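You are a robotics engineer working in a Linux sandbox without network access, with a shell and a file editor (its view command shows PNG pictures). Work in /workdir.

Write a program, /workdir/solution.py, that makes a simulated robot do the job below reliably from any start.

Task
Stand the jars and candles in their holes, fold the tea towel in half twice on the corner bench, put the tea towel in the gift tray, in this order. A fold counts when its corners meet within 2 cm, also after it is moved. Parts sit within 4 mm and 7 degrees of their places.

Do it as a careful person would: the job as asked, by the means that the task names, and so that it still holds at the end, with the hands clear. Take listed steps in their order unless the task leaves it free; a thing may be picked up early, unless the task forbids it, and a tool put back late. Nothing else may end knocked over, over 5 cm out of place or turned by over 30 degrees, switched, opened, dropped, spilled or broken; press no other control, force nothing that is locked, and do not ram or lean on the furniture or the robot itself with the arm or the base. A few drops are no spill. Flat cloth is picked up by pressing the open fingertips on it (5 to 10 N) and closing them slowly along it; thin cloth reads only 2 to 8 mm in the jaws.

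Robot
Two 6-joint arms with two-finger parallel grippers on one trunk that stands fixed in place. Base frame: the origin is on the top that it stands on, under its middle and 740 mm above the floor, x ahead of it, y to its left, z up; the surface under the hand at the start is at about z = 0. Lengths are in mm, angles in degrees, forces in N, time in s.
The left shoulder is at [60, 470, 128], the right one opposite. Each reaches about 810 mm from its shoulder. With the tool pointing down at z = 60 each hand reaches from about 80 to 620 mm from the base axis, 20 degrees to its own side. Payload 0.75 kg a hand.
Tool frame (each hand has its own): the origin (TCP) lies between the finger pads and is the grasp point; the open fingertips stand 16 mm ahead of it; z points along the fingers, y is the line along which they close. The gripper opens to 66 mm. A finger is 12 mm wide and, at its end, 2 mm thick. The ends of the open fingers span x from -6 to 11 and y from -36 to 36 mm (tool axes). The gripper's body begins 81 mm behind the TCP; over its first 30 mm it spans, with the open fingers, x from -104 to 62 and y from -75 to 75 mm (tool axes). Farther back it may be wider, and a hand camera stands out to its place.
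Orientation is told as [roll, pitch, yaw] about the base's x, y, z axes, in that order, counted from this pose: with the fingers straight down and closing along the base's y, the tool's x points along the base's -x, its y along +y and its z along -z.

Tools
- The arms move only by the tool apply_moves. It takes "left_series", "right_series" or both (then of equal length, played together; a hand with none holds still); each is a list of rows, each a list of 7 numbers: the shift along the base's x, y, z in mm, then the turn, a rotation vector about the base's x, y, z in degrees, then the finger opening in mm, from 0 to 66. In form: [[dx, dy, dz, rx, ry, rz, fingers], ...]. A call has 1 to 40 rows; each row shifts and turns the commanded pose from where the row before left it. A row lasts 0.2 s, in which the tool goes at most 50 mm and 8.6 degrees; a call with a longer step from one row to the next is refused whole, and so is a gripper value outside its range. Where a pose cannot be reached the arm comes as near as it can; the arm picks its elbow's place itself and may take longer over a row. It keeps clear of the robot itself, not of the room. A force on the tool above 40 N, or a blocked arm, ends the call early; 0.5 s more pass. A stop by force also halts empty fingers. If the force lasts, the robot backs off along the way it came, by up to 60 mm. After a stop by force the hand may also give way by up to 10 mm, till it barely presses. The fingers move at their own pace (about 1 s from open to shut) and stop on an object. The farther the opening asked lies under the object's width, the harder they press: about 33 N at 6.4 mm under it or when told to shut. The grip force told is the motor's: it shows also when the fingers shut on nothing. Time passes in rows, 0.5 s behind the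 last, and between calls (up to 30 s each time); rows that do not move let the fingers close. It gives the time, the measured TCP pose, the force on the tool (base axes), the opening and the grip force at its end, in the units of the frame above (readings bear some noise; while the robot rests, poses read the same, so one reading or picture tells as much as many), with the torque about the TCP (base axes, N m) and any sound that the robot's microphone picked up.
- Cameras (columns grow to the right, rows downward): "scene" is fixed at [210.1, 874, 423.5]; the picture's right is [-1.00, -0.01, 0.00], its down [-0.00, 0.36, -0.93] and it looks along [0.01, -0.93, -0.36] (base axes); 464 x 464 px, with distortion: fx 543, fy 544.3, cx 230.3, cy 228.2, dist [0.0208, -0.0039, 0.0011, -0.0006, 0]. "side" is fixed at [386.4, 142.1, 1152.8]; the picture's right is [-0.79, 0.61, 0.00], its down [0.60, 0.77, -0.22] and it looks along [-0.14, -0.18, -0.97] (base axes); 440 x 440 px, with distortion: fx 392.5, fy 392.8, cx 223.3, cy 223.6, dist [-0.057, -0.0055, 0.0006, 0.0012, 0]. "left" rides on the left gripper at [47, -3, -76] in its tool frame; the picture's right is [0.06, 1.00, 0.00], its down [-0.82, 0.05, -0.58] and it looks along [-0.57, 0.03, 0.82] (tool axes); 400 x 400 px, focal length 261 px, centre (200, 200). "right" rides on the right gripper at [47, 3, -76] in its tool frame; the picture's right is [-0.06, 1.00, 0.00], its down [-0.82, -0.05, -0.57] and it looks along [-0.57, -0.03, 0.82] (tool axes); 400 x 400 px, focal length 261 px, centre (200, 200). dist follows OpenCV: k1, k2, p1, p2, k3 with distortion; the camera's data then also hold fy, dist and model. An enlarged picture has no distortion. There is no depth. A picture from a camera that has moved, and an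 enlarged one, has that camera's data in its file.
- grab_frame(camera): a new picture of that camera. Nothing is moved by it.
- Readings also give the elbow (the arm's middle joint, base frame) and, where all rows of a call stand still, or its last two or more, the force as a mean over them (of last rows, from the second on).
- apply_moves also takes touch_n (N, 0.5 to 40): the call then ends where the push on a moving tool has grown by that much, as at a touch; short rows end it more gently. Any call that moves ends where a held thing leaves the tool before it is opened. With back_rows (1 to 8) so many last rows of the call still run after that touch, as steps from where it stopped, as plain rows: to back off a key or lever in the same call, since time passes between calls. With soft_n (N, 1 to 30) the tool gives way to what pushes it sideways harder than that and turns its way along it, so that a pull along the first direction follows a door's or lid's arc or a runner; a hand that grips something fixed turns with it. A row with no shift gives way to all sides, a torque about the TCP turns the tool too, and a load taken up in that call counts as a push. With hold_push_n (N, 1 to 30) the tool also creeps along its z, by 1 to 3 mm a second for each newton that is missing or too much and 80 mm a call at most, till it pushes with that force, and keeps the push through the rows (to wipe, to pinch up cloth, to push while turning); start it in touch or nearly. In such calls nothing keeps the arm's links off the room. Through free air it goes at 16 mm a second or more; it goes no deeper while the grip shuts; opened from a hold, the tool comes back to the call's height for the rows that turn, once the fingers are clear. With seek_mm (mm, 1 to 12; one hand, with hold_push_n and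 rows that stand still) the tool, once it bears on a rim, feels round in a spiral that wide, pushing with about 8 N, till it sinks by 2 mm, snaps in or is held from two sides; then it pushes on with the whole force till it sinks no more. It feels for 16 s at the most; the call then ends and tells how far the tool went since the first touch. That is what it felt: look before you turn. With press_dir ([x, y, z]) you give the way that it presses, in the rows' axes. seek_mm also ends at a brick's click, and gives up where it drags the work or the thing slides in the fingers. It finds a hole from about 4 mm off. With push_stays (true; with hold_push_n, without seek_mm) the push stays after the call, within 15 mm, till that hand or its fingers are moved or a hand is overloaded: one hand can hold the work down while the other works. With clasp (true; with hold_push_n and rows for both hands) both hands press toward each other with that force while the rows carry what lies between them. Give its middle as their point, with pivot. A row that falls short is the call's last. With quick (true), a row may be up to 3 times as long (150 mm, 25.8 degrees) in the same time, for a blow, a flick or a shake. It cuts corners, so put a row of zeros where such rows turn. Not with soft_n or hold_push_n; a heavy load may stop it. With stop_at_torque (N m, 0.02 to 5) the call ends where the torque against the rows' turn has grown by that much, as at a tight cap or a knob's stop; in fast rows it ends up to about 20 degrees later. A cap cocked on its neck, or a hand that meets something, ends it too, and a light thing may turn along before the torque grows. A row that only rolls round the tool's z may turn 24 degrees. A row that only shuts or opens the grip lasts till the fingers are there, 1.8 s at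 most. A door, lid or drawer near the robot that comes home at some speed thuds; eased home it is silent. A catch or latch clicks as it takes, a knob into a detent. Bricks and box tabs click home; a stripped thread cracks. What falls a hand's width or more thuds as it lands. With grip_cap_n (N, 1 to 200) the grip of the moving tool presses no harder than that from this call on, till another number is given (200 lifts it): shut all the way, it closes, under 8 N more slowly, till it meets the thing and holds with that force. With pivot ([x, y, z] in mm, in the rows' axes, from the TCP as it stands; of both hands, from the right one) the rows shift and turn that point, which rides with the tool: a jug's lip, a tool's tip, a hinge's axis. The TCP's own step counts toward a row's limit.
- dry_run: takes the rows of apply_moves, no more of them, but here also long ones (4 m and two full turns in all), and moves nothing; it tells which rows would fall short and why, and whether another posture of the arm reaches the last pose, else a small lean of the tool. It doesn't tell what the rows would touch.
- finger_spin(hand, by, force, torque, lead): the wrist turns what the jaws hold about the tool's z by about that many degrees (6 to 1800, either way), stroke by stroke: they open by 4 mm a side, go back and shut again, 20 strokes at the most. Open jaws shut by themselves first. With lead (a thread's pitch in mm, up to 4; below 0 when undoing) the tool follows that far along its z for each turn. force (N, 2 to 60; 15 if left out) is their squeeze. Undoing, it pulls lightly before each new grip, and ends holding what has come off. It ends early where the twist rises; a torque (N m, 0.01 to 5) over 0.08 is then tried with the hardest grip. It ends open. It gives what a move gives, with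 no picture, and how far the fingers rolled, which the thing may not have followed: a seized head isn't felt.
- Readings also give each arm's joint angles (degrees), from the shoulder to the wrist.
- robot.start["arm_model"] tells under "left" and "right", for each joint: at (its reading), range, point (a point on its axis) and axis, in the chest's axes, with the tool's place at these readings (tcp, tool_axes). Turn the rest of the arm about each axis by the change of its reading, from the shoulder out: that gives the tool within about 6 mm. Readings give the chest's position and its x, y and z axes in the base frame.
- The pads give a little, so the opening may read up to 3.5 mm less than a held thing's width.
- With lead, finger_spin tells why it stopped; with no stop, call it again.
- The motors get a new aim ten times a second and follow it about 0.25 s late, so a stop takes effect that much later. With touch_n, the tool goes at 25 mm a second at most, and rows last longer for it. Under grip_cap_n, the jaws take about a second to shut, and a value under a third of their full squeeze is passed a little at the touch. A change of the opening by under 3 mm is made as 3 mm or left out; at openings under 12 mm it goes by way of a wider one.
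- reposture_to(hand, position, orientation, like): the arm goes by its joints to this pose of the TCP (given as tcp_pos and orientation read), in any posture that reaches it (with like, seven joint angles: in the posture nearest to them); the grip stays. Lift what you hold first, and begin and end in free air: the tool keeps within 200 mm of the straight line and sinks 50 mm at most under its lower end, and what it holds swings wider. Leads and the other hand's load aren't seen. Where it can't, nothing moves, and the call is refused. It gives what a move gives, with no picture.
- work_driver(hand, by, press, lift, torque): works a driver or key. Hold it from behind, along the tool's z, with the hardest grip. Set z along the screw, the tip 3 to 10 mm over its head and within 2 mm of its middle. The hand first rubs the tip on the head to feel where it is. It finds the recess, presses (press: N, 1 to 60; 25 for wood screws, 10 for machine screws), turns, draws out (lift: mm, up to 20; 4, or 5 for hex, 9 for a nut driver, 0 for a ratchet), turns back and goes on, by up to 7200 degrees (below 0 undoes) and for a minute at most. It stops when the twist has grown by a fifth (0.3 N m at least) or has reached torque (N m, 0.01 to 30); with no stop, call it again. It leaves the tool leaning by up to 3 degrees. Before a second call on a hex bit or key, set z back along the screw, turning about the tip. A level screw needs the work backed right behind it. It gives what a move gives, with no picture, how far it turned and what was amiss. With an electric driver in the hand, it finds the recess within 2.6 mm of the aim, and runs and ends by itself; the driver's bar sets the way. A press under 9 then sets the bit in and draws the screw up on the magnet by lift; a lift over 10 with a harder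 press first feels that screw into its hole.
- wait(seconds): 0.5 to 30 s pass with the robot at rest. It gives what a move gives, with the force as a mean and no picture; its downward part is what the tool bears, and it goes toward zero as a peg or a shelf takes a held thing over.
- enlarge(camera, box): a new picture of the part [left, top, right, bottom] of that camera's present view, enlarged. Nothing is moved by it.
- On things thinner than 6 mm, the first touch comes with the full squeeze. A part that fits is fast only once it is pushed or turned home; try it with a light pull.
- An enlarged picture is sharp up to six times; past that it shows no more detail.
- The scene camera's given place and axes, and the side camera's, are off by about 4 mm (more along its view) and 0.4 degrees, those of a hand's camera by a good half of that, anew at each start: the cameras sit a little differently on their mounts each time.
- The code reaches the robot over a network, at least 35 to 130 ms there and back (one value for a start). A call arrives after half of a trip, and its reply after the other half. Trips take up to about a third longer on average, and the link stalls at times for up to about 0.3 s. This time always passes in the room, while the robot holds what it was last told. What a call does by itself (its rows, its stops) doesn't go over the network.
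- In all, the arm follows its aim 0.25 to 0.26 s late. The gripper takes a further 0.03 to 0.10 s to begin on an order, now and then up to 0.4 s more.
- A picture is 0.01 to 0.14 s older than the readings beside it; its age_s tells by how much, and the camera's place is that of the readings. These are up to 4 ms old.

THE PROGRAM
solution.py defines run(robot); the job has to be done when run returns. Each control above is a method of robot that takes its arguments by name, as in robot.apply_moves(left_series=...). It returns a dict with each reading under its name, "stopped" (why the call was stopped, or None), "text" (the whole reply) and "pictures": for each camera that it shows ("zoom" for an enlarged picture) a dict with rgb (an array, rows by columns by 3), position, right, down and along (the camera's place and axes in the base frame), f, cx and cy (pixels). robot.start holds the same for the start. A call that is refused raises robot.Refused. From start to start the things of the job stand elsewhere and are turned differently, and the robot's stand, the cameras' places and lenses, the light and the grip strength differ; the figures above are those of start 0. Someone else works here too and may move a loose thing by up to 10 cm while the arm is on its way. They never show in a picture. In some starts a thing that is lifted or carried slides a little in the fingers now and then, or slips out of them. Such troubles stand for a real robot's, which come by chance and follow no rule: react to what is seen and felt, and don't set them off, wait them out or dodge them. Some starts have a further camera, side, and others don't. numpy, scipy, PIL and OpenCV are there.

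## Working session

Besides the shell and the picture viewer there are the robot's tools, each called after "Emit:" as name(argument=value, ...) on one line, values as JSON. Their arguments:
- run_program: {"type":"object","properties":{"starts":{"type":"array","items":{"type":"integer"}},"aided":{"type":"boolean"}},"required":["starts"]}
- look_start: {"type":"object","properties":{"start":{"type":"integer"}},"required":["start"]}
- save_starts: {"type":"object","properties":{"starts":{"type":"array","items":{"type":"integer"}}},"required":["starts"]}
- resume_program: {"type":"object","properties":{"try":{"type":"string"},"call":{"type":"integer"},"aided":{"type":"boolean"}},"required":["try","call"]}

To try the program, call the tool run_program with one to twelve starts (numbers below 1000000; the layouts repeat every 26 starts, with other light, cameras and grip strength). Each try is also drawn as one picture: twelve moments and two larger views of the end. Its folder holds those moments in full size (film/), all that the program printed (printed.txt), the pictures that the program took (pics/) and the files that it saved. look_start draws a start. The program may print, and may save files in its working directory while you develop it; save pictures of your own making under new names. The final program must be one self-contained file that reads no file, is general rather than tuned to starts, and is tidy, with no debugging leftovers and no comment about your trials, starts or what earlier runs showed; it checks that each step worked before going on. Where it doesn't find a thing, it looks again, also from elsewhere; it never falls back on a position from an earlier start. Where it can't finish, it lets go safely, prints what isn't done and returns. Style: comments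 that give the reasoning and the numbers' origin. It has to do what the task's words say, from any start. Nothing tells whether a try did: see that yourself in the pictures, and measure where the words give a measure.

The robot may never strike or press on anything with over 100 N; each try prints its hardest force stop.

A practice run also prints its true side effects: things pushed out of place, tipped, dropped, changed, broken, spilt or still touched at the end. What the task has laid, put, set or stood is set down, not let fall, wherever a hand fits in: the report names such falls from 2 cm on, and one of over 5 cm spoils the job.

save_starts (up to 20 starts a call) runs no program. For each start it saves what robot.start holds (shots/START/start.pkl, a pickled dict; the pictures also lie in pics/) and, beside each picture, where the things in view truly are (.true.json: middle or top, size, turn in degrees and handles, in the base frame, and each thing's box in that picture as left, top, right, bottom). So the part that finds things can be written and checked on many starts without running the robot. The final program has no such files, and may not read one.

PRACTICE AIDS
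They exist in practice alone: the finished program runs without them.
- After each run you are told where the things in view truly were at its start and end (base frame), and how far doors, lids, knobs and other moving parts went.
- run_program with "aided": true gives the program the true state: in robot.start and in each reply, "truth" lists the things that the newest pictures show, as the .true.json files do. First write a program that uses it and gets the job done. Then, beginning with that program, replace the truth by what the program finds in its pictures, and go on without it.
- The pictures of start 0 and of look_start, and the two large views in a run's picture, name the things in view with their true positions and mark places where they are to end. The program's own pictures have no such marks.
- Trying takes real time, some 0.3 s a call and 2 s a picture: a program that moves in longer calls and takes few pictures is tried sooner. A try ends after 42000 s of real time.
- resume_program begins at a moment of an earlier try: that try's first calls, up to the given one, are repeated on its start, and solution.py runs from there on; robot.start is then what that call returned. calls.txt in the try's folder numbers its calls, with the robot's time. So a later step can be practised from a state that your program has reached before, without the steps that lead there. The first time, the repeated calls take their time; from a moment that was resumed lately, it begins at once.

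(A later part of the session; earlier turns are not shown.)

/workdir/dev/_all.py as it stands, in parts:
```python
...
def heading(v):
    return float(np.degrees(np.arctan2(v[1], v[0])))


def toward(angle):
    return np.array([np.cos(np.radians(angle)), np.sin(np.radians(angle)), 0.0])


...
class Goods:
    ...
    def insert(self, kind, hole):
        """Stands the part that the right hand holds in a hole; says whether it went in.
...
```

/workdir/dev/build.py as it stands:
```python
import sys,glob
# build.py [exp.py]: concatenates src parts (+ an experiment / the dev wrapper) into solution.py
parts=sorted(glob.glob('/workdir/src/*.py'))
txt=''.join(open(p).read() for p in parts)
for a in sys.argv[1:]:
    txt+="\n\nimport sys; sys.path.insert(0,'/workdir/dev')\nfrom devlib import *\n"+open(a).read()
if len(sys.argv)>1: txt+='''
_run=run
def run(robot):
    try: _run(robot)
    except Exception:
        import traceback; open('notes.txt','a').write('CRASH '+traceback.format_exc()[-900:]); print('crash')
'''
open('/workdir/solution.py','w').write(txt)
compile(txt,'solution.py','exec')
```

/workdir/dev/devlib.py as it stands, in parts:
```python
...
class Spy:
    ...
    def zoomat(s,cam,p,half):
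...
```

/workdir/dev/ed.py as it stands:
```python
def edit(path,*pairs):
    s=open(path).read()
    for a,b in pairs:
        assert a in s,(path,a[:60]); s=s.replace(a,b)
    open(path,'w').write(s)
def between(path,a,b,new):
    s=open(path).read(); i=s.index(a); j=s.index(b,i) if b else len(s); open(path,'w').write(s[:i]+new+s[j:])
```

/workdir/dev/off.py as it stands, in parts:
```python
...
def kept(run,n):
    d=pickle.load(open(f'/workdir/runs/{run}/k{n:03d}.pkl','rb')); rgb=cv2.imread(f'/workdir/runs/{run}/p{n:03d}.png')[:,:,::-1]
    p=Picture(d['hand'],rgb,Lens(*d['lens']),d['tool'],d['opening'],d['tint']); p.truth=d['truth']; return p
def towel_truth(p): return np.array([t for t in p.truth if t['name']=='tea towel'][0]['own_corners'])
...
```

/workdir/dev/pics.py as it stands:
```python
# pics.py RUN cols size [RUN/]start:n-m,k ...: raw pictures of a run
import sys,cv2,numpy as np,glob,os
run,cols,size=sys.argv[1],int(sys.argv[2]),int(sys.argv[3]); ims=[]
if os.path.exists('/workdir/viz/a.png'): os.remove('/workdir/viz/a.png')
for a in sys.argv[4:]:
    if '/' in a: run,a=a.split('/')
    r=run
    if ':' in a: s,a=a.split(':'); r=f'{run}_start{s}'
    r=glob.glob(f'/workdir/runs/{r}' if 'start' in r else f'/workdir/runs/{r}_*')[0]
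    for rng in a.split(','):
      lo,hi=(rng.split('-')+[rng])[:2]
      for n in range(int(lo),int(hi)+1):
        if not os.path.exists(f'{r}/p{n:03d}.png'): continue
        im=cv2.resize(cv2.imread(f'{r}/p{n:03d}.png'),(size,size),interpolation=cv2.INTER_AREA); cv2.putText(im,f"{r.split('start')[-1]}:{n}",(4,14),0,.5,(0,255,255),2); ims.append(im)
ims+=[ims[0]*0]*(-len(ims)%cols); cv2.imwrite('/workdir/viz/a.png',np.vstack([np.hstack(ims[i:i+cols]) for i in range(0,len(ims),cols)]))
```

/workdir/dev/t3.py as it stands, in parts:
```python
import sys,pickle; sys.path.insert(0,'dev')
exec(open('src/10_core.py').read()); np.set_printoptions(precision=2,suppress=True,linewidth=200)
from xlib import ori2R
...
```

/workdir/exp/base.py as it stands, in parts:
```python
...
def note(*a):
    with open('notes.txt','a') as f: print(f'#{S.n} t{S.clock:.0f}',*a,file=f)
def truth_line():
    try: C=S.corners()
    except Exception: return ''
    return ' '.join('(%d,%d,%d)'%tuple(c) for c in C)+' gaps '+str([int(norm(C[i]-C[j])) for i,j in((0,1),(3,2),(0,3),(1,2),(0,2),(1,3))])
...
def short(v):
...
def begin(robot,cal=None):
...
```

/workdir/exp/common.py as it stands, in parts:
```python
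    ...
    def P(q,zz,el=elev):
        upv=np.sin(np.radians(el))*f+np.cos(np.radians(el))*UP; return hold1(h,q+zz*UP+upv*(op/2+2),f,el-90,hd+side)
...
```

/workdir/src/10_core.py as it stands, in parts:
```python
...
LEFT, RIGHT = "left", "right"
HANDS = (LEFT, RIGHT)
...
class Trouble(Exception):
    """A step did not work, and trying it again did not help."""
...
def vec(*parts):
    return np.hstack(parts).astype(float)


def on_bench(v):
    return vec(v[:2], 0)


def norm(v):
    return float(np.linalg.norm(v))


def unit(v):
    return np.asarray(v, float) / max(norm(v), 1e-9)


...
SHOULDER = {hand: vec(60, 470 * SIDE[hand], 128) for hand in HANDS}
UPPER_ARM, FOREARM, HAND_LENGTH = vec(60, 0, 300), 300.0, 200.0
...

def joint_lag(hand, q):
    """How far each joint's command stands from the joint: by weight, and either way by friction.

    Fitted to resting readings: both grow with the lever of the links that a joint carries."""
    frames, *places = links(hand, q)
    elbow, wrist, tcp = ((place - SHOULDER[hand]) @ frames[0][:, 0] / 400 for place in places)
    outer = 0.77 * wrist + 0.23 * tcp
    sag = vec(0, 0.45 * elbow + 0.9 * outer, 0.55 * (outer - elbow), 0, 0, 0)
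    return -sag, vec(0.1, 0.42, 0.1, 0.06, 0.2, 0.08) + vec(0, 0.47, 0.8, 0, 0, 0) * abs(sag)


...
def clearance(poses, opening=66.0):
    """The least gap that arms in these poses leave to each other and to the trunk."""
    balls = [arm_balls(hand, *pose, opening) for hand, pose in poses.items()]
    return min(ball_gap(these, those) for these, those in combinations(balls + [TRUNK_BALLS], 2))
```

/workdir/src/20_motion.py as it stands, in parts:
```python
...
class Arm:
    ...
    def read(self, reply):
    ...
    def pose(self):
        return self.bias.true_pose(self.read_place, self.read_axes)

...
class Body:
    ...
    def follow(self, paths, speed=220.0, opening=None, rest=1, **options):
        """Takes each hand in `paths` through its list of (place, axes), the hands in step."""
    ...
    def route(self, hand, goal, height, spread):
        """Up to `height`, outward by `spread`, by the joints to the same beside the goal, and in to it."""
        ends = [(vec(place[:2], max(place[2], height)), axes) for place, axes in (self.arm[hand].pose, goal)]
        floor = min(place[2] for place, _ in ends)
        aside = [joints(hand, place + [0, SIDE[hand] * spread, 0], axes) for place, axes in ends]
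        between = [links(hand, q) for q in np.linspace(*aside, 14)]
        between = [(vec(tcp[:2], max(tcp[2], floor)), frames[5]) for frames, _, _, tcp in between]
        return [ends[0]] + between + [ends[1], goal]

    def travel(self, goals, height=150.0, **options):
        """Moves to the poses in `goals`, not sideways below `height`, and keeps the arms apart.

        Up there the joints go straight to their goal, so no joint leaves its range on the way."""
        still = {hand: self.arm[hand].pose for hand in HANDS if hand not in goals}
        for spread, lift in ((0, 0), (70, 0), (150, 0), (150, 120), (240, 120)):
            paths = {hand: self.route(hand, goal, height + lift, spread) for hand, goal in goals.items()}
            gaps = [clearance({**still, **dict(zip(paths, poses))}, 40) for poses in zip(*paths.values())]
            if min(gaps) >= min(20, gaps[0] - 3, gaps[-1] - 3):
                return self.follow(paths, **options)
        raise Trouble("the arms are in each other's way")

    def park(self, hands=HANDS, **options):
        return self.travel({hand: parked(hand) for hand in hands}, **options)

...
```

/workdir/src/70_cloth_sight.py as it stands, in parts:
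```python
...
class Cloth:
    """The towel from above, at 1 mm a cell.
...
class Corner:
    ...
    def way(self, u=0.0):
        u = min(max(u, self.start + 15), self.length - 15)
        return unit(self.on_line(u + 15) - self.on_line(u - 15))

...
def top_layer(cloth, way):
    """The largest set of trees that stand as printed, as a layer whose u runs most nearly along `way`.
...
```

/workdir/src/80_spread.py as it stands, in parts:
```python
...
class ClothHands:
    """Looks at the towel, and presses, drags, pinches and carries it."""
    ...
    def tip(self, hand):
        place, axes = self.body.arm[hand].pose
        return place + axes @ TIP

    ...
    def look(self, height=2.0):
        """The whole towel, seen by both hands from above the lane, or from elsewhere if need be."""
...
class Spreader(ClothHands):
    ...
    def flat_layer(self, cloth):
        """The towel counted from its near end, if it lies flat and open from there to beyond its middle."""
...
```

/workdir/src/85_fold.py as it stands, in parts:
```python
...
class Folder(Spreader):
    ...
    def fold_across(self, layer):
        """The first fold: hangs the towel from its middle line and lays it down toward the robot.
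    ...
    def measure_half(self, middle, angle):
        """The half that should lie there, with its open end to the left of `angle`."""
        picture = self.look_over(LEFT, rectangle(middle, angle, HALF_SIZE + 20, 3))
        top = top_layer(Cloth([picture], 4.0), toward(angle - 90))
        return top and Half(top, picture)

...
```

```bash
cd /workdir && cat src/70_cloth_sight.py; ls dev
```

```text
# ---------------------------------------------------------------- seeing the towel

# The towel and its print, measured in pictures: a stripe along each long edge, and six columns
# of three trees between them, which all point across the towel the same way.
LENGTH, WIDTH = 390.0, 270.0
STRIPE_INSET, STRIPE_WIDTH = 18.6, 10.0
TREE_COLUMNS, TREE_ROWS = 32.5 + 65.0 * np.arange(6), -68.5 + 66.0 * np.arange(3)
HALF_TREE = np.array([[26, 0], [11, 8.7], [10.4, 4.4], [-1, 12.3], [-1.7, 6.9], [-13.8, 16], [-13.7, 3.3], [-19, 3.1]])
TREE = np.vstack([HALF_TREE, HALF_TREE[:0:-1] * [1, -1]])
TREE_AREA = 665.0


def border(mask):
    """The cells along the mask's longest outline, anticlockwise."""
    return max(cv2.findContours(mask.astype(np.uint8), cv2.RETR_EXTERNAL, cv2.CHAIN_APPROX_NONE)[0], key=len)[::-1, 0]


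def smooth_mean(image, weight, sigma):
    """The weighted mean around each cell; worked out at an eighth of the size, for speed."""
    small = lambda full: blur(cv2.resize(full.astype(np.float32), None, fx=1 / 8, fy=1 / 8,
                                         interpolation=cv2.INTER_AREA), sigma / 8)
    return cv2.resize(small(image * weight) / (small(weight) + 1e-4), image.shape[::-1])


def cloth_colours(picture, plan, height):
    """Per cell: how white it is (0 on the bench, 1 on the towel), and whether it is red or green."""
    seen = plan.draw(picture.lens, shrink(picture.free, 2), height) > 0.99
    warmth, yellow, redness, light = (plan.draw(picture.lens, channel, height) for channel in (
        blur(picture.warmth, 0.6), picture.yellow, picture.redness, picture.light))
    red = seen & (yellow < -0.45) & (redness > 0.4) & (light > 14)
    green = seen & (yellow > 0.25) & (redness < -0.22) & (warmth < 0) & (light > 14)
    pale = seen & (abs(yellow) < 0.15) & (abs(warmth) < 0.25) & (light > 45)
    # White and bench differ little, and by the light: both are measured here, in and around the
    # print, from which hardly any white lies farther than 40 mm.
    away = distance_to((red | green) & (blur(pale, 12) > 0.3))
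    plain = pale & (away > 40) & (abs(warmth) < 0.09)
    cooler = smooth_mean(warmth, plain & (warmth > smooth_mean(warmth, plain, 40) - 0.04), 40) - warmth
    white = pale & (away > 6) & (away < 12)
    contrast = max(np.median(cooler[white]), 0.05) if white.sum() > 300 else 0.1
    # Both inks are dark in blue, and their true edge lies halfway down to that.
    blue = plan.draw(picture.lens, blur(picture.rgb[..., 2], 0.5), height)
    dark = seen & (blue < 0.62 * cv2.dilate(cv2.erode(blue, disc(1)), disc(7)))
    red, green = (shrink(ink, 2) | dark & grow(ink, 2) for ink in (red, green))
    return np.dstack([cooler / contrast * (pale & (away < 75)), red, green]), seen


class Cloth:
    """The towel from above, at 1 mm a cell.

    Each cell comes from the picture that shows it finest, or from the `favoured` hand's if that shows it."""

    plan = Plan((20, -620), (640, 480), 1.0)

    def __init__(self, pictures, height=2.0, favoured=None):
        colours, best = np.zeros(self.plan.shape + (3,), np.float32), np.zeros(self.plan.shape)
        for picture in pictures:
            if not hasattr(picture, "drawn"):
                offset = self.plan.points(height) - picture.lens.place
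                drawn, seen = cloth_colours(picture, self.plan, height)
                picture.drawn = drawn, seen * picture.lens.focal * abs(offset[..., 2]) / (offset ** 2).sum(2)
            fineness = picture.drawn[1] * (100 if picture.hand == favoured else 1)
            colours[fineness > best] = picture.drawn[0][fineness > best]
            best = np.maximum(best, fineness)
        self.pictures = pictures
        self.seen = best > 0
        self.whiteness, red, green = colours[..., 0], colours[..., 1] > 0, colours[..., 2] > 0
        white = grow(shrink(self.whiteness > 0.5, 1), 1)
        ink = (red | green) & grow(white, 20)
        whole = pieces(grow(shrink(shrink(grow(white | ink, 5), 5), 2), 2), 2000)
        whole = max(whole, key=lambda piece: min((piece & ink).sum(), (piece & white).sum()), default=white & False)
        self.mask = ndimage.binary_fill_holes(whole)
        self.red, self.ink = red & grow(self.mask, 2), ink & grow(self.mask, 2)

    def at(self, mask, points):
        return sample(mask.astype(np.float32), self.plan.cell(points))

    def distance(self, points):
        return sample(distance_to(self.mask), self.plan.cell(points), 200.0)

    @property
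    def middle(self):
        return vec(self.plan.xy[self.mask].mean(0), 0)

    @property
    def rim(self):
        return raised(self.plan.place(border(self.mask)), 0)

    def farthest_from(self, place):
        rim = self.rim
        return rim[np.linalg.norm(rim - place, axis=1).argmax()]

    @property
    def span(self):
        end = self.farthest_from(self.middle)
        return norm(self.farthest_from(end) - end)

    @property
    def whole(self):
        return self.mask.any() and not (grow(self.mask, 5) & ~self.seen).any()

    def stripes(self):
        """The red that has smooth sides, as a tree has not, or is longer than a tree."""
        found = np.zeros_like(self.red)
        for piece in pieces(self.red, 150):
            cells = np.argwhere(piece).astype(np.float32)
            _, sides, _ = cv2.minAreaRect(cells)
            thick = distance_to(~piece).max()
            if max(sides) > 58 or (max(sides) > 26 and thick < 8 and len(cells) > 1.45 * thick * max(sides)):
                found |= piece
        return found

    def trees(self):
        """Place and heading of each tree that shows whole and undistorted, so on flat cloth."""
        stencil = Plan((-45, -45), (45, 45), 0.5)
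        shape = cv2.fillPoly(np.zeros(stencil.shape, np.float32), [stencil.cell(TREE).round().astype(np.int32)], 1)
        found = []
        for piece in pieces(self.ink, 0.7 * TREE_AREA):
            points = self.plan.xy[piece]
            if len(points) > 1.5 * TREE_AREA:
                continue
            middle = points.mean(0)
            inside = lambda angle: sample(shape, stencil.cell((points - middle) @ turn_z(angle)[:2, :2])).sum()
            angle = max(range(0, 360, 6), key=inside)
            angle = max(range(angle - 4, angle + 5), key=inside)
            if inside(angle) > 0.7 * (len(points) + TREE_AREA - inside(angle)):
                found.append((vec(middle, 0), angle))
        return found

    def trace_stripe(self, start, way):
        """The stripe's middle line in steps of 5 mm, as far as it is even and nearly straight."""
        line, offsets, red = [start], np.arange(-12, 12.1, 0.5), self.red.astype(np.float32)
        while len(line) < LENGTH / 5:
            ahead, across = line[-1] + 5 * way, np.cross(UP, way)
            runs, _ = ndimage.label(sample(red, self.plan.cell(ahead + offsets[:, None] * across)) > 0.5)
            run = offsets[runs == runs[len(runs) // 2]]
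            if not runs[len(runs) // 2] or abs(np.ptp(run) - STRIPE_WIDTH) > 3.5 or abs(run.mean()) > 2:
                break
            line.append(ahead + run.mean() * across)
            way = unit(2 * way + unit(line[-1] - line[max(len(line) - 4, 0)]))
        return np.array(line)

    def stripe_lines(self):
        """The middle lines of the even stretches of stripe."""
        red, lines = self.plan.xy[self.red], []
        seeds = self.plan.xy[self.stripes() & (abs(distance_to(~self.red) - STRIPE_WIDTH / 2) < 1.2)]
        while len(seeds):
            seed = seeds[len(seeds) // 2]
            near = red[np.linalg.norm(red - seed, axis=1) < 14]
            start, way = vec(near.mean(0), 0), vec(np.linalg.eigh(np.cov(near.T))[1][:, 1], 0)
            line = np.vstack([self.trace_stripe(start, -way)[:0:-1], self.trace_stripe(start, way)])
            seeds = seeds[np.linalg.norm(seeds[:, None] - np.vstack([seed, line[:, :2]]), axis=2).min(1) > 8]
            if len(line) > 6:
                lines.append(line)
        return lines

    def reach(self, start, way):
        """How far the cloth goes on from `start`."""
        on_cloth = self.at(self.mask, start + np.arange(0, 150, 0.5)[:, None] * way) > 0.5
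        return 0.5 * np.cumprod(on_cloth).sum()

    def corners(self):
        """The ends of those stripes that have their hem open beside them and run out at the outline."""
        found = []
        for whole, order, side in product(self.stripe_lines(), (1, -1), (1, -1)):
            line = whole[::order]
            ways = ndimage.uniform_filter1d(np.gradient(line, axis=0), 5, axis=0, mode="nearest") / 5
            cloth = lambda inward: self.at(self.mask, line + inward * side * np.cross(UP, ways)) > 0.5
            hem_open = np.convolve(cloth(-10) & cloth(24) & ~cloth(-26), np.ones(4), "valid") == 4
            if hem_open.any():
                first = hem_open.argmax()
                behind = [self.reach(line[first] + inward * side * np.cross(UP, ways[first]), -ways[first])
                          for inward in (-10, 0, 20, 40)]
                square = behind[1] < 22 and abs(behind[0] - behind[1]) < 6
                start = behind[1] if square else max(behind)
                if start < 90:
                    found.append(Corner(line[first:], start, side, square))
        return found


class Corner:
    """A corner with its stripe, which lies open from `start` to `length` mm from the towel's end.

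    `side` is 1 if the towel lies to the left of that stripe, else -1."""

    def __init__(self, line, start, side, square):
        self.line, self.start, self.side, self.square = line, start, side, square
        self.run = start + vec(0, np.cumsum(np.linalg.norm(np.diff(line, axis=0), axis=1)))
        self.length = self.run[-1]
        self.merit = min(self.length - start, 110) - 0.5 * start + 30 * square

    def on_line(self, u):
        return vec([np.interp(u, self.run, column) for column in self.line.T])

    def way(self, u=0.0):
        u = min(max(u, self.start + 15), self.length - 15)
        return unit(self.on_line(u + 15) - self.on_line(u - 15))

    def at(self, u, inward=0.0):
        way = self.way(u)
        return self.on_line(u) + min(u - self.start, 0) * way + inward * self.side * np.cross(UP, way)


def open_corners(cloth):
    """The corners that either hand sees; raised cloth hides some of them from the other one."""
    found = [corner for hand in HANDS for corner in Cloth(cloth.pictures, favoured=hand).corners()]
    found.sort(key=lambda corner: -corner.merit)
    return [corner for i, corner in enumerate(found)
            if all(norm(corner.at(0) - better.at(0)) > 25 or corner.side != better.side for better in found[:i])]


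class Layer:
    """A flat stretch of the towel in its own measures: u from one end, v from its middle line."""

    def __init__(self, own, places):
        self.own, self.places = own, places
        a, b = own - own.mean(0), (places - places.mean(0))[:, :2]
        self.angle = heading(((a * b).sum(), (a[:, 0] * b[:, 1] - a[:, 1] * b[:, 0]).sum()))
        self.u, self.v = toward(self.angle), toward(self.angle + 90)
        # The weave shears by a few degrees; that is allowed for as far as the trees tell of it.
        rigid = np.array([self.u, self.v])
        self.weave = rigid + np.linalg.solve(a.T @ a + 2000 * np.eye(2), a.T @ (raised(b, 0) - a @ rigid))
        self.origin = places.mean(0) - own.mean(0) @ self.weave
        self.misfit = places - self.origin - own @ self.weave
        self.shear = wrap(heading(self.weave[0]) - heading(self.weave[1]) + 90)

    def counted_from(self, u):
        return Layer(self.own - [u, 0], self.places)

    def at(self, u, v):
        """Where that point of the cloth lies, going mostly by the trees nearest to it."""
        own = np.stack(np.broadcast_arrays(u, v), -1)
        weights = (((own[..., None, :] - self.own) ** 2).sum(-1) + 30 ** 2) ** -2.0
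        return self.origin + own @ self.weave + weights @ self.misfit / weights.sum(-1)[..., None]


def top_layer(cloth, way):
    """The largest set of trees that stand as printed, as a layer whose u runs most nearly along `way`.

    Its first column is taken for the towel's first."""
    trees = cloth.trees()
    places = np.array([place for place, _ in trees])
    pitch = vec(np.diff(TREE_COLUMNS)[0], np.diff(TREE_ROWS)[0])
    best = []
    for first, (_, angle) in enumerate(trees):
        alike = np.array([abs(wrap(other - angle)) < 15 for _, other in trees])
        grid, across = {first: np.zeros(2)}, angle
        # Grown from tree to neighbouring tree, so that a slight bend does not add up.
        for _ in range(6):
            for known, new in product(list(grid), np.flatnonzero(alike)):
                step = (places[new] - places[known]) @ np.array([toward(across - 90), toward(across)]).T
                cells = np.round(step / pitch)
                if new not in grid and abs(cells).max() == 1 and norm(step - cells * pitch) < 6 + 2 * (len(grid) < 2):
                    grid[new] = grid[known] + cells
            if len(grid) > 1:
                across = Layer(np.array(list(grid.values())) * pitch, places[list(grid)]).angle + 90
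        best = max(best, list(grid.items()), key=len)
    if len(best) < 2:
        return None
    cells, places = np.array([cell for _, cell in best]), places[[index for index, _ in best]]
    cells -= cells.min(0)
    if cells[:, 1].max() > 2:
        return None

    def stripes_shown(layer):
        return sum(cloth.at(cloth.red, layer.at(np.arange(10, 180, 5), side * (WIDTH / 2 - STRIPE_INSET))).mean()
                   for side in (1, -1))

    sign = np.sign(Layer(cells * pitch, places).u @ way)
    us = TREE_COLUMNS[0] + (sign * cells[:, 0] - (sign * cells[:, 0]).min()) * pitch[0]
    return max((Layer(np.c_[us, sign * TREE_ROWS[cells[:, 1].astype(int) + row]], places)
                for row in range(3 - int(cells[:, 1].max()))), key=stripes_shown)
__pycache__
_all.py
build.py
crops.py
devlib.py
ed.py
grid.py
kin.py
layouts.py
looks.py
mont.py
moved.py
notes.txt
off.py
pics.py
plan.py
plot.py
pv.py
sel.sh
servo2.pkl
slips.py
summ.py
t1.py
t10.py
t11.py
t12.py
t13.py
t2.py
t20.py
t21.py
t22.py
t23.py
t24.py
t25.py
t26.py
t27.py
t28.py
t3.py
t30.py
t4.py
t40.py
t41.py
t42.py
t43.py
t44.py
t5.py
t50.py
t51.py
t52.py
t53.py
t54.py
t55.py
t6.py
t60.py
t61.py
t62.py
t63.py
t64.py
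t65.py
t66.py
t67.py
t68.py
t69.py
t7.py
t70.py
t71.py
t72.py
t73.py
t74.py
t75.py
t76.py
t8.py
t80.py
t81.py
t82.py
t9.py
tail.sh
tile.py
tips.py
trayfit0.py
traygeo.py
v.sh
xlib.py
z.sh
```

```bash
cd /workdir && cat dev/ed.py && grep -n "def zoomat" -A14 dev/devlib.py && grep -n "def corners" -A8 dev/devlib.py && grep -n "travel(\|follow(\|\.move(\|settle(" src/60_parts.py src/50_survey.py src/52_tray_move.py | cut -c1-170; cat src/52_tray_move.py src/50_survey.py
```

```text
def edit(path,*pairs):
    s=open(path).read()
    for a,b in pairs:
        assert a in s,(path,a[:60]); s=s.replace(a,b)
    open(path,'w').write(s)
def between(path,a,b,new):
    s=open(path).read(); i=s.index(a); j=s.index(b,i) if b else len(s); open(path,'w').write(s[:i]+new+s[j:])
37:    def zoomat(s,cam,p,half):
38-        c=s.start['pictures'].get(cam) if cam in('scene','side') else None
39-        if c is None:
40-            c=s.grab_frame(camera=cam)['pictures'][cam]
41-            if cam in ('scene','side'): s.start['pictures'][cam]=c
42-        q=np.array([c['right'],c['down'],c['along']])@(np.array(p)-c['position']); u=c['f']*q[:2]/q[2]+[c['cx'],c['cy']]; r=c['f']*half/q[2]
43-        W=c['rgb'].shape[0]; r=min(r,W/2-1); u=np.clip(u,r,W-r)
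44-        return s.enlarge(camera=cam,box=[int(v) for v in(u[0]-r,u[1]-r,u[0]+r,u[1]+r)])
33:    def corners(s): return np.array(s.thing('tea towel')[0]['own_corners'])
34-    def towel(s,msg=''):
35-        t=s.thing('tea towel')[0]; m=f"   towel {msg} {[[int(v) for v in c] for c in t['own_corners']]} open {t['lies_open']} top {t['top_z']} "+str({k:v for k,v in t.items() if k not in('name','own_corners','lies_open','top_z','corners','box','centre')} or '')
36-        s.log(m); print(m); return t
37-    def zoomat(s,cam,p,half):
38-        c=s.start['pictures'].get(cam) if cam in('scene','side') else None
39-        if c is None:
40-            c=s.grab_frame(camera=cam)['pictures'][cam]
41-            if cam in ('scene','side'): s.start['pictures'][cam]=c
src/60_parts.py:75:        self.body.travel({hand: view_pose(hand, vec(eye), vec(target), roll)}, opening=66)
src/60_parts.py:96:        body.move(hand, *pose, speed=70)
src/60_parts.py:101:        body.move(hand, *lifted(pose, 75), speed=110)
src/60_parts.py:109:        body.travel({hand: (part.at(part.height + 60) - axes @ PAD, axes)}, opening=66)
src/60_parts.py:117:                body.move(hand, part.at(part.height + gap) - axes @ PAD, axes, speed=100)
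src/60_parts.py:123:        self.body.move(hand, arm.place - UP, bearing=True)
src/60_parts.py:125:        self.body.move(hand, arm.place + 70 * unit(UP - arm.axes[:, 2]), speed=90)
src/60_parts.py:131:            self.body.move(hand, *lifted(pose, -depth), speed=40, bearing=True)
src/60_parts.py:139:        self.body.travel({hand: (self.handover + (GRIP_HEIGHT[kind] + 35) * UP, tool_axes(yaw))}, height=CARRY_HEIGHT)
src/60_parts.py:158:        self.body.travel({hand: view_pose(hand, end + 130 * candle.axis + 170 * UP, end, 0)}, opening=66)
src/60_parts.py:176:        body.travel({hand: (place + 60 * UP, axes)}, opening=66)
src/60_parts.py:187:        body.travel({hand: lifted(pose, 30)}, height=CARRY_HEIGHT)
src/60_parts.py:223:        body.travel({RIGHT: pose(tilt, 4, 50)}, height=CARRY_HEIGHT)
src/60_parts.py:234:                    body.move(RIGHT, *pose(tilt, 4, height), speed=70)
src/60_parts.py:235:            body.follow({RIGHT: [pose(tilt, 4, 5), pose(tilt, 4, -dip)]}, speed=25, bearing=True)
src/60_parts.py:236:            body.follow({RIGHT: [pose(tilt, -2, -dip - 0.5), pose(tilt / 2, -2, -dip - 1), pose(0, -1, -dip - 3)]},
src/60_parts.py:239:                body.move(RIGHT, *pose(0, 0, TRAY_FLOOR - TRAY_TOP - 2), speed=20, bearing=True, touch_n=8)
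src/60_parts.py:246:            body.move(RIGHT, arm.place + 25 * UP, speed=60)
src/60_parts.py:247:            body.move(RIGHT, *pose(tilt, 4, 50), speed=80)
src/60_parts.py:260:            self.body.travel({RIGHT: pose}, opening=66)
src/50_survey.py:27:        body.travel({RIGHT: (vec(place), tool_axes(yaw))}, opening=66)
src/50_survey.py:44:                body.travel({hand: pose})
src/52_tray_move.py:41:        body.travel({RIGHT: lifted(path[0], 45), LEFT: parked(LEFT)}, opening=66)
src/52_tray_move.py:42:        body.settle({RIGHT: lifted(path[0], 22)}, speed=80)
src/52_tray_move.py:43:        if not body.move(RIGHT, *path[0], speed=40, touch_n=10):
src/52_tray_move.py:44:            body.follow({RIGHT: path[1:]}, speed=70, bearing=True)
src/52_tray_move.py:46:        body.follow({RIGHT: [(arm.place - 6 * out + rise * UP, arm.axes) for rise in (0, 100)]}, speed=100)


# ---------------------------------------------------------------- moving the tray

# For each wall of the bay, in the tray's frame: where the open fingers bear on it, its outward
# direction, and the ways in which the tray follows from there without turning or slipping off.
PULLS = [(vec(0, 33), 90, (60, 75, 90, 105, 120)), (vec(0, -147), 270, (255, 270, 285)),
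         (vec(120, -7), 0, (0, -15, -30)), (vec(-120, -7), 180, (180, 195, 210))]
# The nearest walls seen stand this far ahead and to the right.
WALL_X, WALL_Y = 640.0, -615.0
# The middle of the fingertips' ends, in tool axes.
TIP = vec(3.7, 0, FINGERTIP)


def tip_at(place, axes):
    return vec(place) - axes @ TIP, axes


def lifted(pose, by):
    return pose[0] + by * UP, pose[1]


def pull_tray(body, eyes, cost):
    """Hooks the right hand's fingers into the bay and draws the tray to where `cost` of it is least."""
    for _ in range(4):
        tray, choices = eyes.tray, []
        for (spot, wall, angles), facing, length in product(PULLS, (0, 180), range(20, 261, 10)):
            # The fingertips pass over a folded towel in the bay, and still reach 9 mm below the rim.
            out, axes = toward(tray.pose[2] + wall), tool_axes(tray.pose[2] + wall + facing)
            hook = tray.to_base(spot, 15) - 9 * out
            for angle in angles:
                way = toward(tray.pose[2] + angle)
                # The soft arm trails by some 6 mm under the tray's drag.
                path = [tip_at(place, axes) for place in (hook - 10 * out, hook, hook + (length + 6) * way)]
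                margin = min(joint_margin(RIGHT, *pose) for pose in (lifted(path[0], 80), *path))
                choices.append((cost(Tray(tray.pose + length * way)) + 0.1 * length + 10 * max(4 - margin, 0)
                                + 0.02 * facing * -out[1], path, out))
        best, path, out = min(choices, key=lambda choice: choice[0])
        if best > cost(tray) - 20:
            return
        body.travel({RIGHT: lifted(path[0], 45), LEFT: parked(LEFT)}, opening=66)
        body.settle({RIGHT: lifted(path[0], 22)}, speed=80)
        if not body.move(RIGHT, *path[0], speed=40, touch_n=10):
            body.follow({RIGHT: path[1:]}, speed=70, bearing=True)
        arm = body.arm[RIGHT]
        body.follow({RIGHT: [(arm.place - 6 * out + rise * UP, arm.axes) for rise in (0, 100)]}, speed=100)
        locate_tray(body, eyes)


def make_room(body, eyes, leftmost):
    """Draws the tray aside till all of it lies to the right of `leftmost`, as far as there is room."""
    def cost(tray):
        corners = tray.to_base(TRAY_HALF * [[1, 1], [1, -1], [-1, -1], [-1, 1]], 0)
        holes = tray.to_base([at for _, at in HOLES], 0)
        # The right arm's foot reaches to x = 170; a hand over a hole stands out by 125 mm.
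        beyond = vec(175 - corners[:, 0].min(), corners[:, 0].max() - WALL_X + 25,
                     WALL_Y + 45 - corners[:, 1].min(), WALL_Y + 130 - holes[:, 1].min())
        return max(corners[:, 1].max() - leftmost, 0) + 3 * np.maximum(beyond, 0).sum()

    if eyes.tray.to_base(box_sides(0, TRAY_HALF, 2)[0], 0)[:, 1].max() > leftmost + 20:
        pull_tray(body, eyes, cost)


# ---------------------------------------------------------------- finding the tray and the arms' errors

# Places of the camera, and rolls of the wrist, from which each hand looks at the tray. They
# spread over the postures in which the hand will work.
SURVEY_VIEWS = {
    RIGHT: [((330, -330, 300), 80), ((250, -230, 260), 0), ((330, -200, 300), -80), ((240, -120, 300), -130)],
    LEFT: [((300, 180, 330), -100), ((380, 60, 300), -50), ((270, 30, 220), 0), ((380, 60, 300), 60),
           ((280, 160, 300), 110)]}
OVERVIEWS = [((270, -330, 380), 0), ((250, -200, 380), 0), ((270, -450, 380), 0), ((330, -300, 330), -40)]


def view_pose(hand, eye, target, roll):
    """The reachable way of looking at `target` from near `eye` with the wrist nearest to `roll`."""
    for pull in (0, 0.15, 0.3, 0.5):
        nearer = eye + pull * vec((target - eye)[:2], 0)
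        poses = [looking_at(hand, nearer, target, facing) for facing in range(0, 360, 10)]
        poses = [pose for pose in poses if joint_margin(hand, *pose) > 3]
        if poses:
            return min(poses, key=lambda pose: abs(joints(hand, *pose)[5] - roll))
    return None


def locate_tray(body, eyes):
    for place, yaw in OVERVIEWS:
        body.travel({RIGHT: (vec(place), tool_axes(yaw))}, opening=66)
        picture = eyes.look(RIGHT)
        if eyes.tint[RIGHT] is None:
            eyes.tint[RIGHT] = picture.tint
        if eyes.find_tray(picture):
            return
    raise Trouble("the gift tray is not to be seen")


def survey_arms(body, eyes):
    body.park([LEFT], opening=66)
    eyes.tint[LEFT] = eyes.look(LEFT).tint
    locate_tray(body, eyes)
    for hand in (RIGHT, LEFT):
        for eye, roll in SURVEY_VIEWS[hand]:
            pose = view_pose(hand, vec(eye), vec(eyes.tray.pose[:2], TRAY_TOP), roll)
            if pose is not None:
                body.travel({hand: pose})
                eyes.track_tray(eyes.look_at_tray(hand))
        body.park([hand])
```

```bash
cd /workdir && cp -r src src_bak_111 && python3 - <<'E'
import sys; sys.path.insert(0,'dev')
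from ed import *
edit('src/10_core.py',('''def joint_lag(hand, q):''','''def within_reach(hand, place, axes):
    """The pose, drawn level toward the shoulder as far as it takes to keep the elbow from straightening."""
    wrist = place - HAND_LENGTH * axes[:, 2] - SHOULDER[hand]
    beyond = norm(wrist[:2]) - np.sqrt(max(597 ** 2 - wrist[2] ** 2, 0))
    return place - max(beyond, 0) * unit(on_bench(wrist)), axes


def joint_lag(hand, q):'''))
edit('src/20_motion.py',('''        ends = [(vec(place[:2], max(place[2], height)), axes) for place, axes in (self.arm[hand].pose, goal)]
''','''        ends = [within_reach(hand, vec(place[:2], height), axes) if place[2] < height else (place, axes)
                for place, axes in (self.arm[hand].pose, goal)]
'''))
between('src/20_motion.py','    def travel(self','    def park(','''    def routes(self, goals, height):
        """The most direct routes for the hands in `goals` on which the arms keep apart."""
        still = {hand: self.arm[hand].pose for hand in HANDS if hand not in goals}
        for spread, lift in ((0, 0), (70, 0), (150, 0), (150, 120), (240, 120)):
            paths = {hand: self.route(hand, goal, height + lift, spread) for hand, goal in goals.items()}
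            gaps = [clearance({**still, **dict(zip(paths, poses))}, 40) for poses in zip(*paths.values())]
            if min(gaps) >= min(20, gaps[0] - 3, gaps[-1] - 3):
                return paths
        raise Trouble("the arms are in each other's way")

    def travel(self, goals, height=150.0, **options):
        """Moves to the poses in `goals`, not sideways below `height`.

        Up there the joints go straight to their goal, so no joint leaves its range on the way.
        A row that brushes the end of the reach ends its call; the rest is then planned anew."""
        for _ in range(3):
            stopped = self.follow(self.routes(goals, height), **options)
            if stopped or all(norm(self.arm[hand].place - pose[0]) < 25 for hand, pose in goals.items()):
                break
        return stopped

''')
E
cat > exp/f1.py <<'E'
def run(robot):
    begin(robot,'102')
    layer=t.flat_layer(t.look()); note(short(layer),layer.shear)
    def snap(tag):
        p=(t.tip(RIGHT)+t.tip(LEFT))/2
        S.zoomat('scene',vec(p[0]+30,t.tip(LEFT)[1],60),150); note(tag,[S.np],L.opening,R.opening,t.tip(LEFT).round(),t.tip(RIGHT).round(),truth_line())
    _c=ClothHands.carry; k=[0]
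    def c(self,steps,**kw):
        k[0]+=1
        if k[0]==1: snap('up'); r=_c(self,steps,**kw); snap('hang'); return r
        if k[0]==2:
            for part in (steps[:2],steps[2:4],steps[4:]): r=_c(self,part,**kw); snap('lay')
            return r
        return _c(self,steps,**kw)
    ClothHands.carry=c
    m=t.fold_across(layer); t.measure_half(m,t.lane_angle-90)
E
python3 dev/build.py exp/base.py exp/f1.py
```

```text
(no output)
```

Emit:
resume_program(try="102_start1", call=337, aided=true)

```text
start 1: the program ran to its end; ended at 564 s after 25 calls; force stops 0; side effects: none; picture: runs/112_start1/film.png
truly, at the start (base frame, mm): gift tray middle [327.0, -310.0, 12.0], turned 66.0 degrees; jam jar middle [305.0, 277.0, 33.0], turned 35.0 degrees; jam jar middle [393.0, 274.0, 33.0], turned -91.0 degrees; jam jar middle [467.0, 272.0, 33.0], turned -91.0 degrees; beeswax candle middle [318.0, 208.0, 41.0], turned -91.0 degrees; beeswax candle middle [392.0, 206.0, 41.0], turned -91.0 degrees; beeswax candle middle [433.0, 204.0, 41.0], turned 0.0 degrees; tea towel middle [436.0, -23.0, 23.0], its own corners [[453.0, 91.0, 2.0], [379.0, -39.0, 2.0], [410.0, -142.0, 1.0], [511.0, 25.0, 1.0]], 23% lying open; corner bench top [350.0, -72.0, 0.0], turned -90.0 degrees; gift tray top [379.0, -333.0, 6.0], turned 66.0 degrees; plywood goods board middle [393.0, 242.0, 5.0], turned -91.0 degrees; green t-shirt middle [429.0, 460.0, 35.0], its own corners (two of the hem, then the upper outer ends) [[331.0, 438.0, 2.0], [421.0, 425.0, 1.0], [500.0, 389.0, 1.0], [394.0, 558.0, 1.0]], the middle of its top edge [526.0, 499.0, 8.0], 22% lying open
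truly, at the end (base frame, mm): gift tray middle [408.0, -390.0, 12.0], turned 65.0 degrees; jam jar middle [265.0, -408.0, 33.0], turned -61.0 degrees; jam jar middle [329.0, -271.0, 33.0], turned -167.0 degrees; jam jar middle [297.0, -339.0, 33.0], turned 173.0 degrees; beeswax candle middle [320.0, -432.0, 41.0], turned 163.0 degrees; beeswax candle middle [352.0, -364.0, 41.0], turned 125.0 degrees; beeswax candle middle [382.0, -296.0, 41.0], turned -116.0 degrees; tea towel middle [297.0, -30.0, 2.0], its own corners [[391.0, 113.0, 1.0], [387.0, 97.0, 1.0], [388.0, -175.0, 3.0], [390.0, -161.0, 3.0]], 52% lying open; corner bench top [350.0, -72.0, 0.0], turned -90.0 degrees; gift tray top [460.0, -414.0, 6.0], turned 65.0 degrees; plywood goods board middle [393.0, 242.0, 5.0], turned -91.0 degrees
```

```bash
cd /workdir && cat runs/112_start1/notes.txt | cut -c1-220;  python3 dev/pics.py 112 4 380 1:3,6-12
```

```text
#5 t523 LOOK [1, 2, 3, 4] (465,122,1) (199,95,4) (200,-175,1) (435,-146,1) gaps [267, 236, 269, 270, 398, 337]
#5 t523 Layer(198,-36,0)a2.7n15 0.7696885656786492
#13 t544 up [6] 3.0 3.0 [387.  92.  24.] [ 396. -145.   29.] (463,122,1) (215,93,4) (218,-177,1) (434,-147,2) gaps [249, 218, 270, 270, 386, 324]
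#15 t548 hang [7] 3.0 3.0 [476.  91. 211.] [ 476. -141.  214.] (475,116,29) (462,94,31) (464,-170,31) (469,-156,32) gaps [25, 14, 272, 264, 286, 250]
#17 t550 lay [8] 3.0 3.0 [430.  91. 172.] [ 432. -141.  172.] (464,116,2) (437,93,1) (456,-169,1) (462,-155,1) gaps [35, 15, 271, 262, 285, 249]
#19 t552 lay [9] 3.0 3.0 [357.  88. 136.] [ 358. -142.  133.] (440,118,1) (432,102,1) (444,-167,2) (449,-153,2) gaps [17, 14, 271, 269, 285, 255]
#21 t555 lay [10] 2.6 3.0 [214.  89.  14.] [ 213. -142.   14.] (391,113,1) (387,97,1) (388,-175,3) (389,-161,3) gaps [16, 14, 274, 272, 288, 258]
#25 t564 HALF [11] Half(296,-26,0)a-180 e-0/0 s12/2 c197/196 (391,113,1) (387,97,1) (388,-175,3) (390,-161,3) gaps [16, 14, 274, 272, 288, 258]
```

View /workdir/viz/a.png

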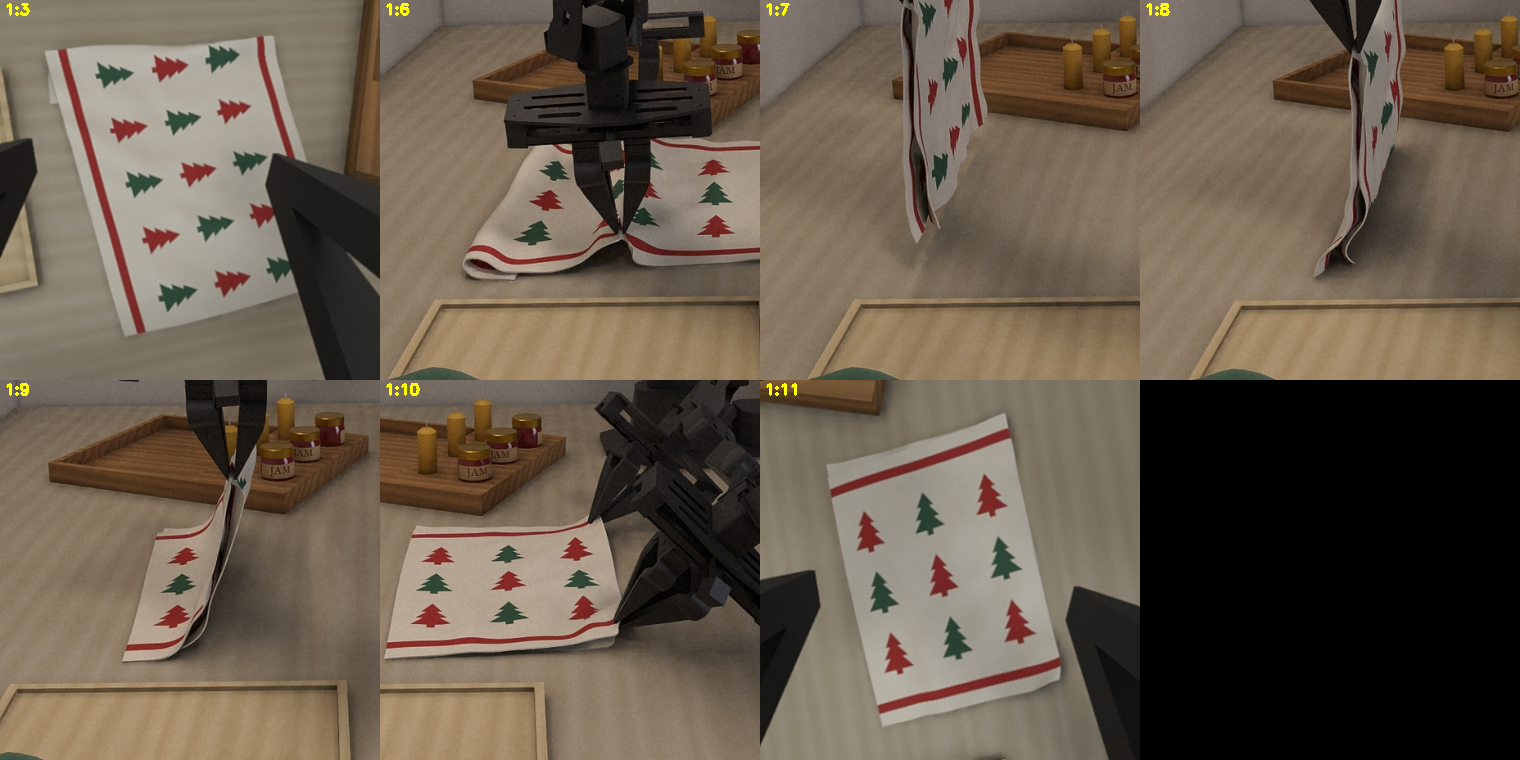

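```bash
cd /workdir && cat dev/off.py | head -40; grep -l "fold_across" runs/*/notes.txt | tr '\n' ' '
```

```text
import sys,pickle,glob,json; sys.path.insert(0,'/workdir/dev')
import numpy as np
_src=''.join(open(p).read() for p in sorted(glob.glob('/workdir/src/*.py')))
exec(compile(_src,'/workdir/dev/_all.py','exec')); open('/workdir/dev/_all.py','w').write(_src)
np.set_printoptions(precision=2,suppress=True,linewidth=200)
def ori2R(o): return Rotation.from_euler('xyz',o,degrees=True).as_matrix()@FINGERS_DOWN
def rawpic(h,p,last,rgb=None,tint=None):
    ax=Rotation.from_matrix(np.array([p['right'],p['down'],p['along']]).T).as_matrix()
    return Picture(h,p['rgb'] if rgb is None else rgb,Lens(vec(p['position']),ax,p['f'],vec(p['cx'],p['cy'])),(vec(last[h+'_tcp_pos']),ori2R(last[h+'_orientation'])),last[h+'_opening'],tint)
def shot(s): return pickle.load(open(f'/workdir/shots/{s}/start.pkl','rb'))
def truth(s): return json.load(open(f'/workdir/shots/{s}/pics/000_scene.true.json'))['things']
class FakeRobot:
    def __init__(s,start): s.start=start
def mkeyes(st):
    b=Body(FakeRobot(shot(st%26) if isinstance(st,int) else st)); return b,Eyes(b)
def kept(run,n):
    d=pickle.load(open(f'/workdir/runs/{run}/k{n:03d}.pkl','rb')); rgb=cv2.imread(f'/workdir/runs/{run}/p{n:03d}.png')[:,:,::-1]
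    p=Picture(d['hand'],rgb,Lens(*d['lens']),d['tool'],d['opening'],d['tint']); p.truth=d['truth']; return p
def towel_truth(p): return np.array([t for t in p.truth if t['name']=='tea towel'][0]['own_corners'])
def plan_rgb(p,plan,z=2): return np.clip(plan.draw(p.lens,p.rgb,z),0,255).astype(np.uint8)[:,:,::-1].copy()
def moves(run):
    f=open(f'/workdir/runs/{run}/moves.pkl','rb'); o=[]
    while True:
        try: o.append(pickle.load(f))
        except EOFError: return o
def jac(h,q):
    fr,el,wr,tcp=links(h,q); s=-SIDE[h]
    ax=[s*fr[0][:,2],fr[1][:,1],fr[2][:,1],s*fr[3][:,2],fr[4][:,1],s*fr[5][:,2]]; pv=[SHOULDER[h]]*2+[el]+[wr]*3
    return np.array([vec(np.cross(a,tcp-p)/1000,a) for a,p in zip(ax,pv)]).T
runs/087_start10/notes.txt runs/087_start12/notes.txt runs/087_start24/notes.txt runs/087_start5/notes.txt runs/088_start10/notes.txt runs/088_start15/notes.txt runs/088_start19/notes.txt runs/088_start24/notes.txt runs/088_start7/notes.txt runs/102_start0/notes.txt runs/102_start1/notes.txt runs/102_start10/notes.txt runs/102_start16/notes.txt runs/102_start4/notes.txt runs/102_start5/notes.txt runs/102_start6/notes.txt 
```

```bash
cd /workdir/dev && cat > t83.py <<'E'
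from off import *
import re
for d in sorted(glob.glob('/workdir/runs/102_start*')+glob.glob('/workdir/runs/08[789]_start*')):
    run=d.split('/')[-1]
    try: lines=open(d+'/notes.txt').read().split('\n')
    except: continue
    last=None
    for i,l in enumerate(lines):
        if m:=re.search(r'LOOK \[(.*?)\]',l): last=[int(x) for x in m.group(1).split(',')]
        if 'fold_across' in l and last and 'None' not in l.split('->')[1]:
            nx=[x for x in lines[i+1:i+3] if re.search(r'\(-?\d+,-?\d+,-?\d+\) \(',x)]
            if not nx: continue
            C=np.array([[int(v) for v in c] for c in re.findall(r'\((-?\d+),(-?\d+),(-?\d+)\)',nx[0].split('gaps')[0])[-4:]],float)
            try: P=[kept(run,n) for n in last]
            except Exception as x: print(run,x); continue
            F=towel_truth(P[0]); near=np.argsort(F[:,0])[:2]; mate={0:1,1:0,2:3,3:2}
            near=sorted(near,key=lambda k:-F[k,1])
            off=[C[mate[k],1]-C[k,1] for k in near]
            out=[]
            for sel in (P,[p for p in P if p.hand==LEFT],[p for p in P if p.hand==RIGHT]):
                y=top_layer(Cloth(sel),toward(0)); out.append('%5.1f n%2d a%.1f'%(np.radians(y.shear)*390,len(y.own),y.angle) if y else 'None')
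            hem=heading(F[near[0]]-F[near[1]])-90
            print(run,last[0],'top-lower y at left/right',off,'|',' | '.join(out),'hem %.1f'%hem)
E
python3 t83.py
```

```text
087_start10 21 top-lower y at left/right [np.float64(43.0), np.float64(37.0)] |  34.3 n14 a5.2 |  12.8 n13 a5.8 |  14.4 n13 a6.3 hem 5.9
087_start12 27 top-lower y at left/right [np.float64(19.0), np.float64(6.0)] |   8.8 n16 a4.5 |   4.4 n12 a4.2 |   9.9 n16 a4.7 hem 1.7
087_start24 21 top-lower y at left/right [np.float64(-18.0), np.float64(-13.0)] |  -0.8 n14 a-4.8 |  15.3 n13 a-5.6 |  18.3 n12 a-5.0 hem -4.3
087_start5 29 top-lower y at left/right [np.float64(17.0), np.float64(22.0)] |  10.5 n15 a2.2 |  12.2 n13 a1.8 |  14.9 n15 a2.6 hem 0.0
088_start10 95 top-lower y at left/right [np.float64(28.0), np.float64(51.0)] |  38.1 n13 a4.3 |  15.4 n13 a4.8 |  13.4 n12 a5.4 hem 4.0
088_start15 100 top-lower y at left/right [np.float64(10.0), np.float64(11.0)] |  17.4 n15 a-1.8 |  17.2 n13 a-2.3 |  16.3 n13 a-1.5 hem -3.6
088_start19 94 top-lower y at left/right [np.float64(-8.0), np.float64(-23.0)] | -31.2 n11 a0.5 | -33.2 n10 a0.1 | -14.8 n 7 a0.7 hem 2.2
088_start24 86 top-lower y at left/right [np.float64(13.0), np.float64(12.0)] |  -1.7 n15 a-2.9 |  11.1 n12 a-3.7 |  13.0 n13 a-3.4 hem -2.5
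088_start7 91 top-lower y at left/right [np.float64(22.0), np.float64(21.0)] |  14.4 n15 a2.8 |   3.9 n13 a3.0 |   8.0 n13 a3.8 hem 1.3
102_start0 96 top-lower y at left/right [np.float64(-1.0), np.float64(0.0)] |  -3.5 n14 a0.5 |  -8.2 n13 a-0.4 |   5.3 n13 a1.2 hem 1.9
102_start1 96 top-lower y at left/right [np.float64(30.0), np.float64(12.0)] |   4.6 n15 a2.8 |   7.5 n12 a2.4 |  11.8 n15 a3.0 hem 0.2
102_start1 114 top-lower y at left/right [np.float64(-13.0), np.float64(-2.0)] |   2.2 n13 a3.0 |   2.6 n10 a2.8 |   5.0 n13 a3.1 hem 2.7
102_start10 98 top-lower y at left/right [np.float64(30.0), np.float64(15.0)] | -12.2 n15 a1.9 | -28.0 n13 a2.6 | -25.4 n13 a2.4 hem 4.4
102_start10 111 top-lower y at left/right [np.float64(-16.0), np.float64(-9.0)] |  -1.9 n10 a-0.7 | -17.6 n 9 a-0.0 | -12.0 n 8 a0.2 hem 1.9
102_start16 108 top-lower y at left/right [np.float64(-5.0), np.float64(4.0)] | -12.3 n13 a-3.1 | -10.4 n13 a-3.3 |  -9.4 n11 a-3.2 hem -2.3
102_start4 126 top-lower y at left/right [np.float64(-5.0), np.float64(-2.0)] |  11.2 n10 a5.7 |  34.3 n11 a4.1 |  35.9 n11 a4.6 hem 3.4
102_start4 141 top-lower y at left/right [np.float64(-75.0), np.float64(-9.0)] |  31.1 n12 a2.7 |  46.6 n 8 a-0.6 |  47.4 n 9 a0.8 hem -2.0
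102_start5 94 top-lower y at left/right [np.float64(10.0), np.float64(25.0)] |   5.7 n15 a1.8 |   9.5 n13 a1.4 |  13.9 n15 a1.9 hem -0.2
102_start6 95 top-lower y at left/right [np.float64(-2.0), np.float64(1.0)] | -10.9 n15 a1.5 | -18.5 n15 a1.2 | -10.8 n12 a2.0 hem 2.5
```

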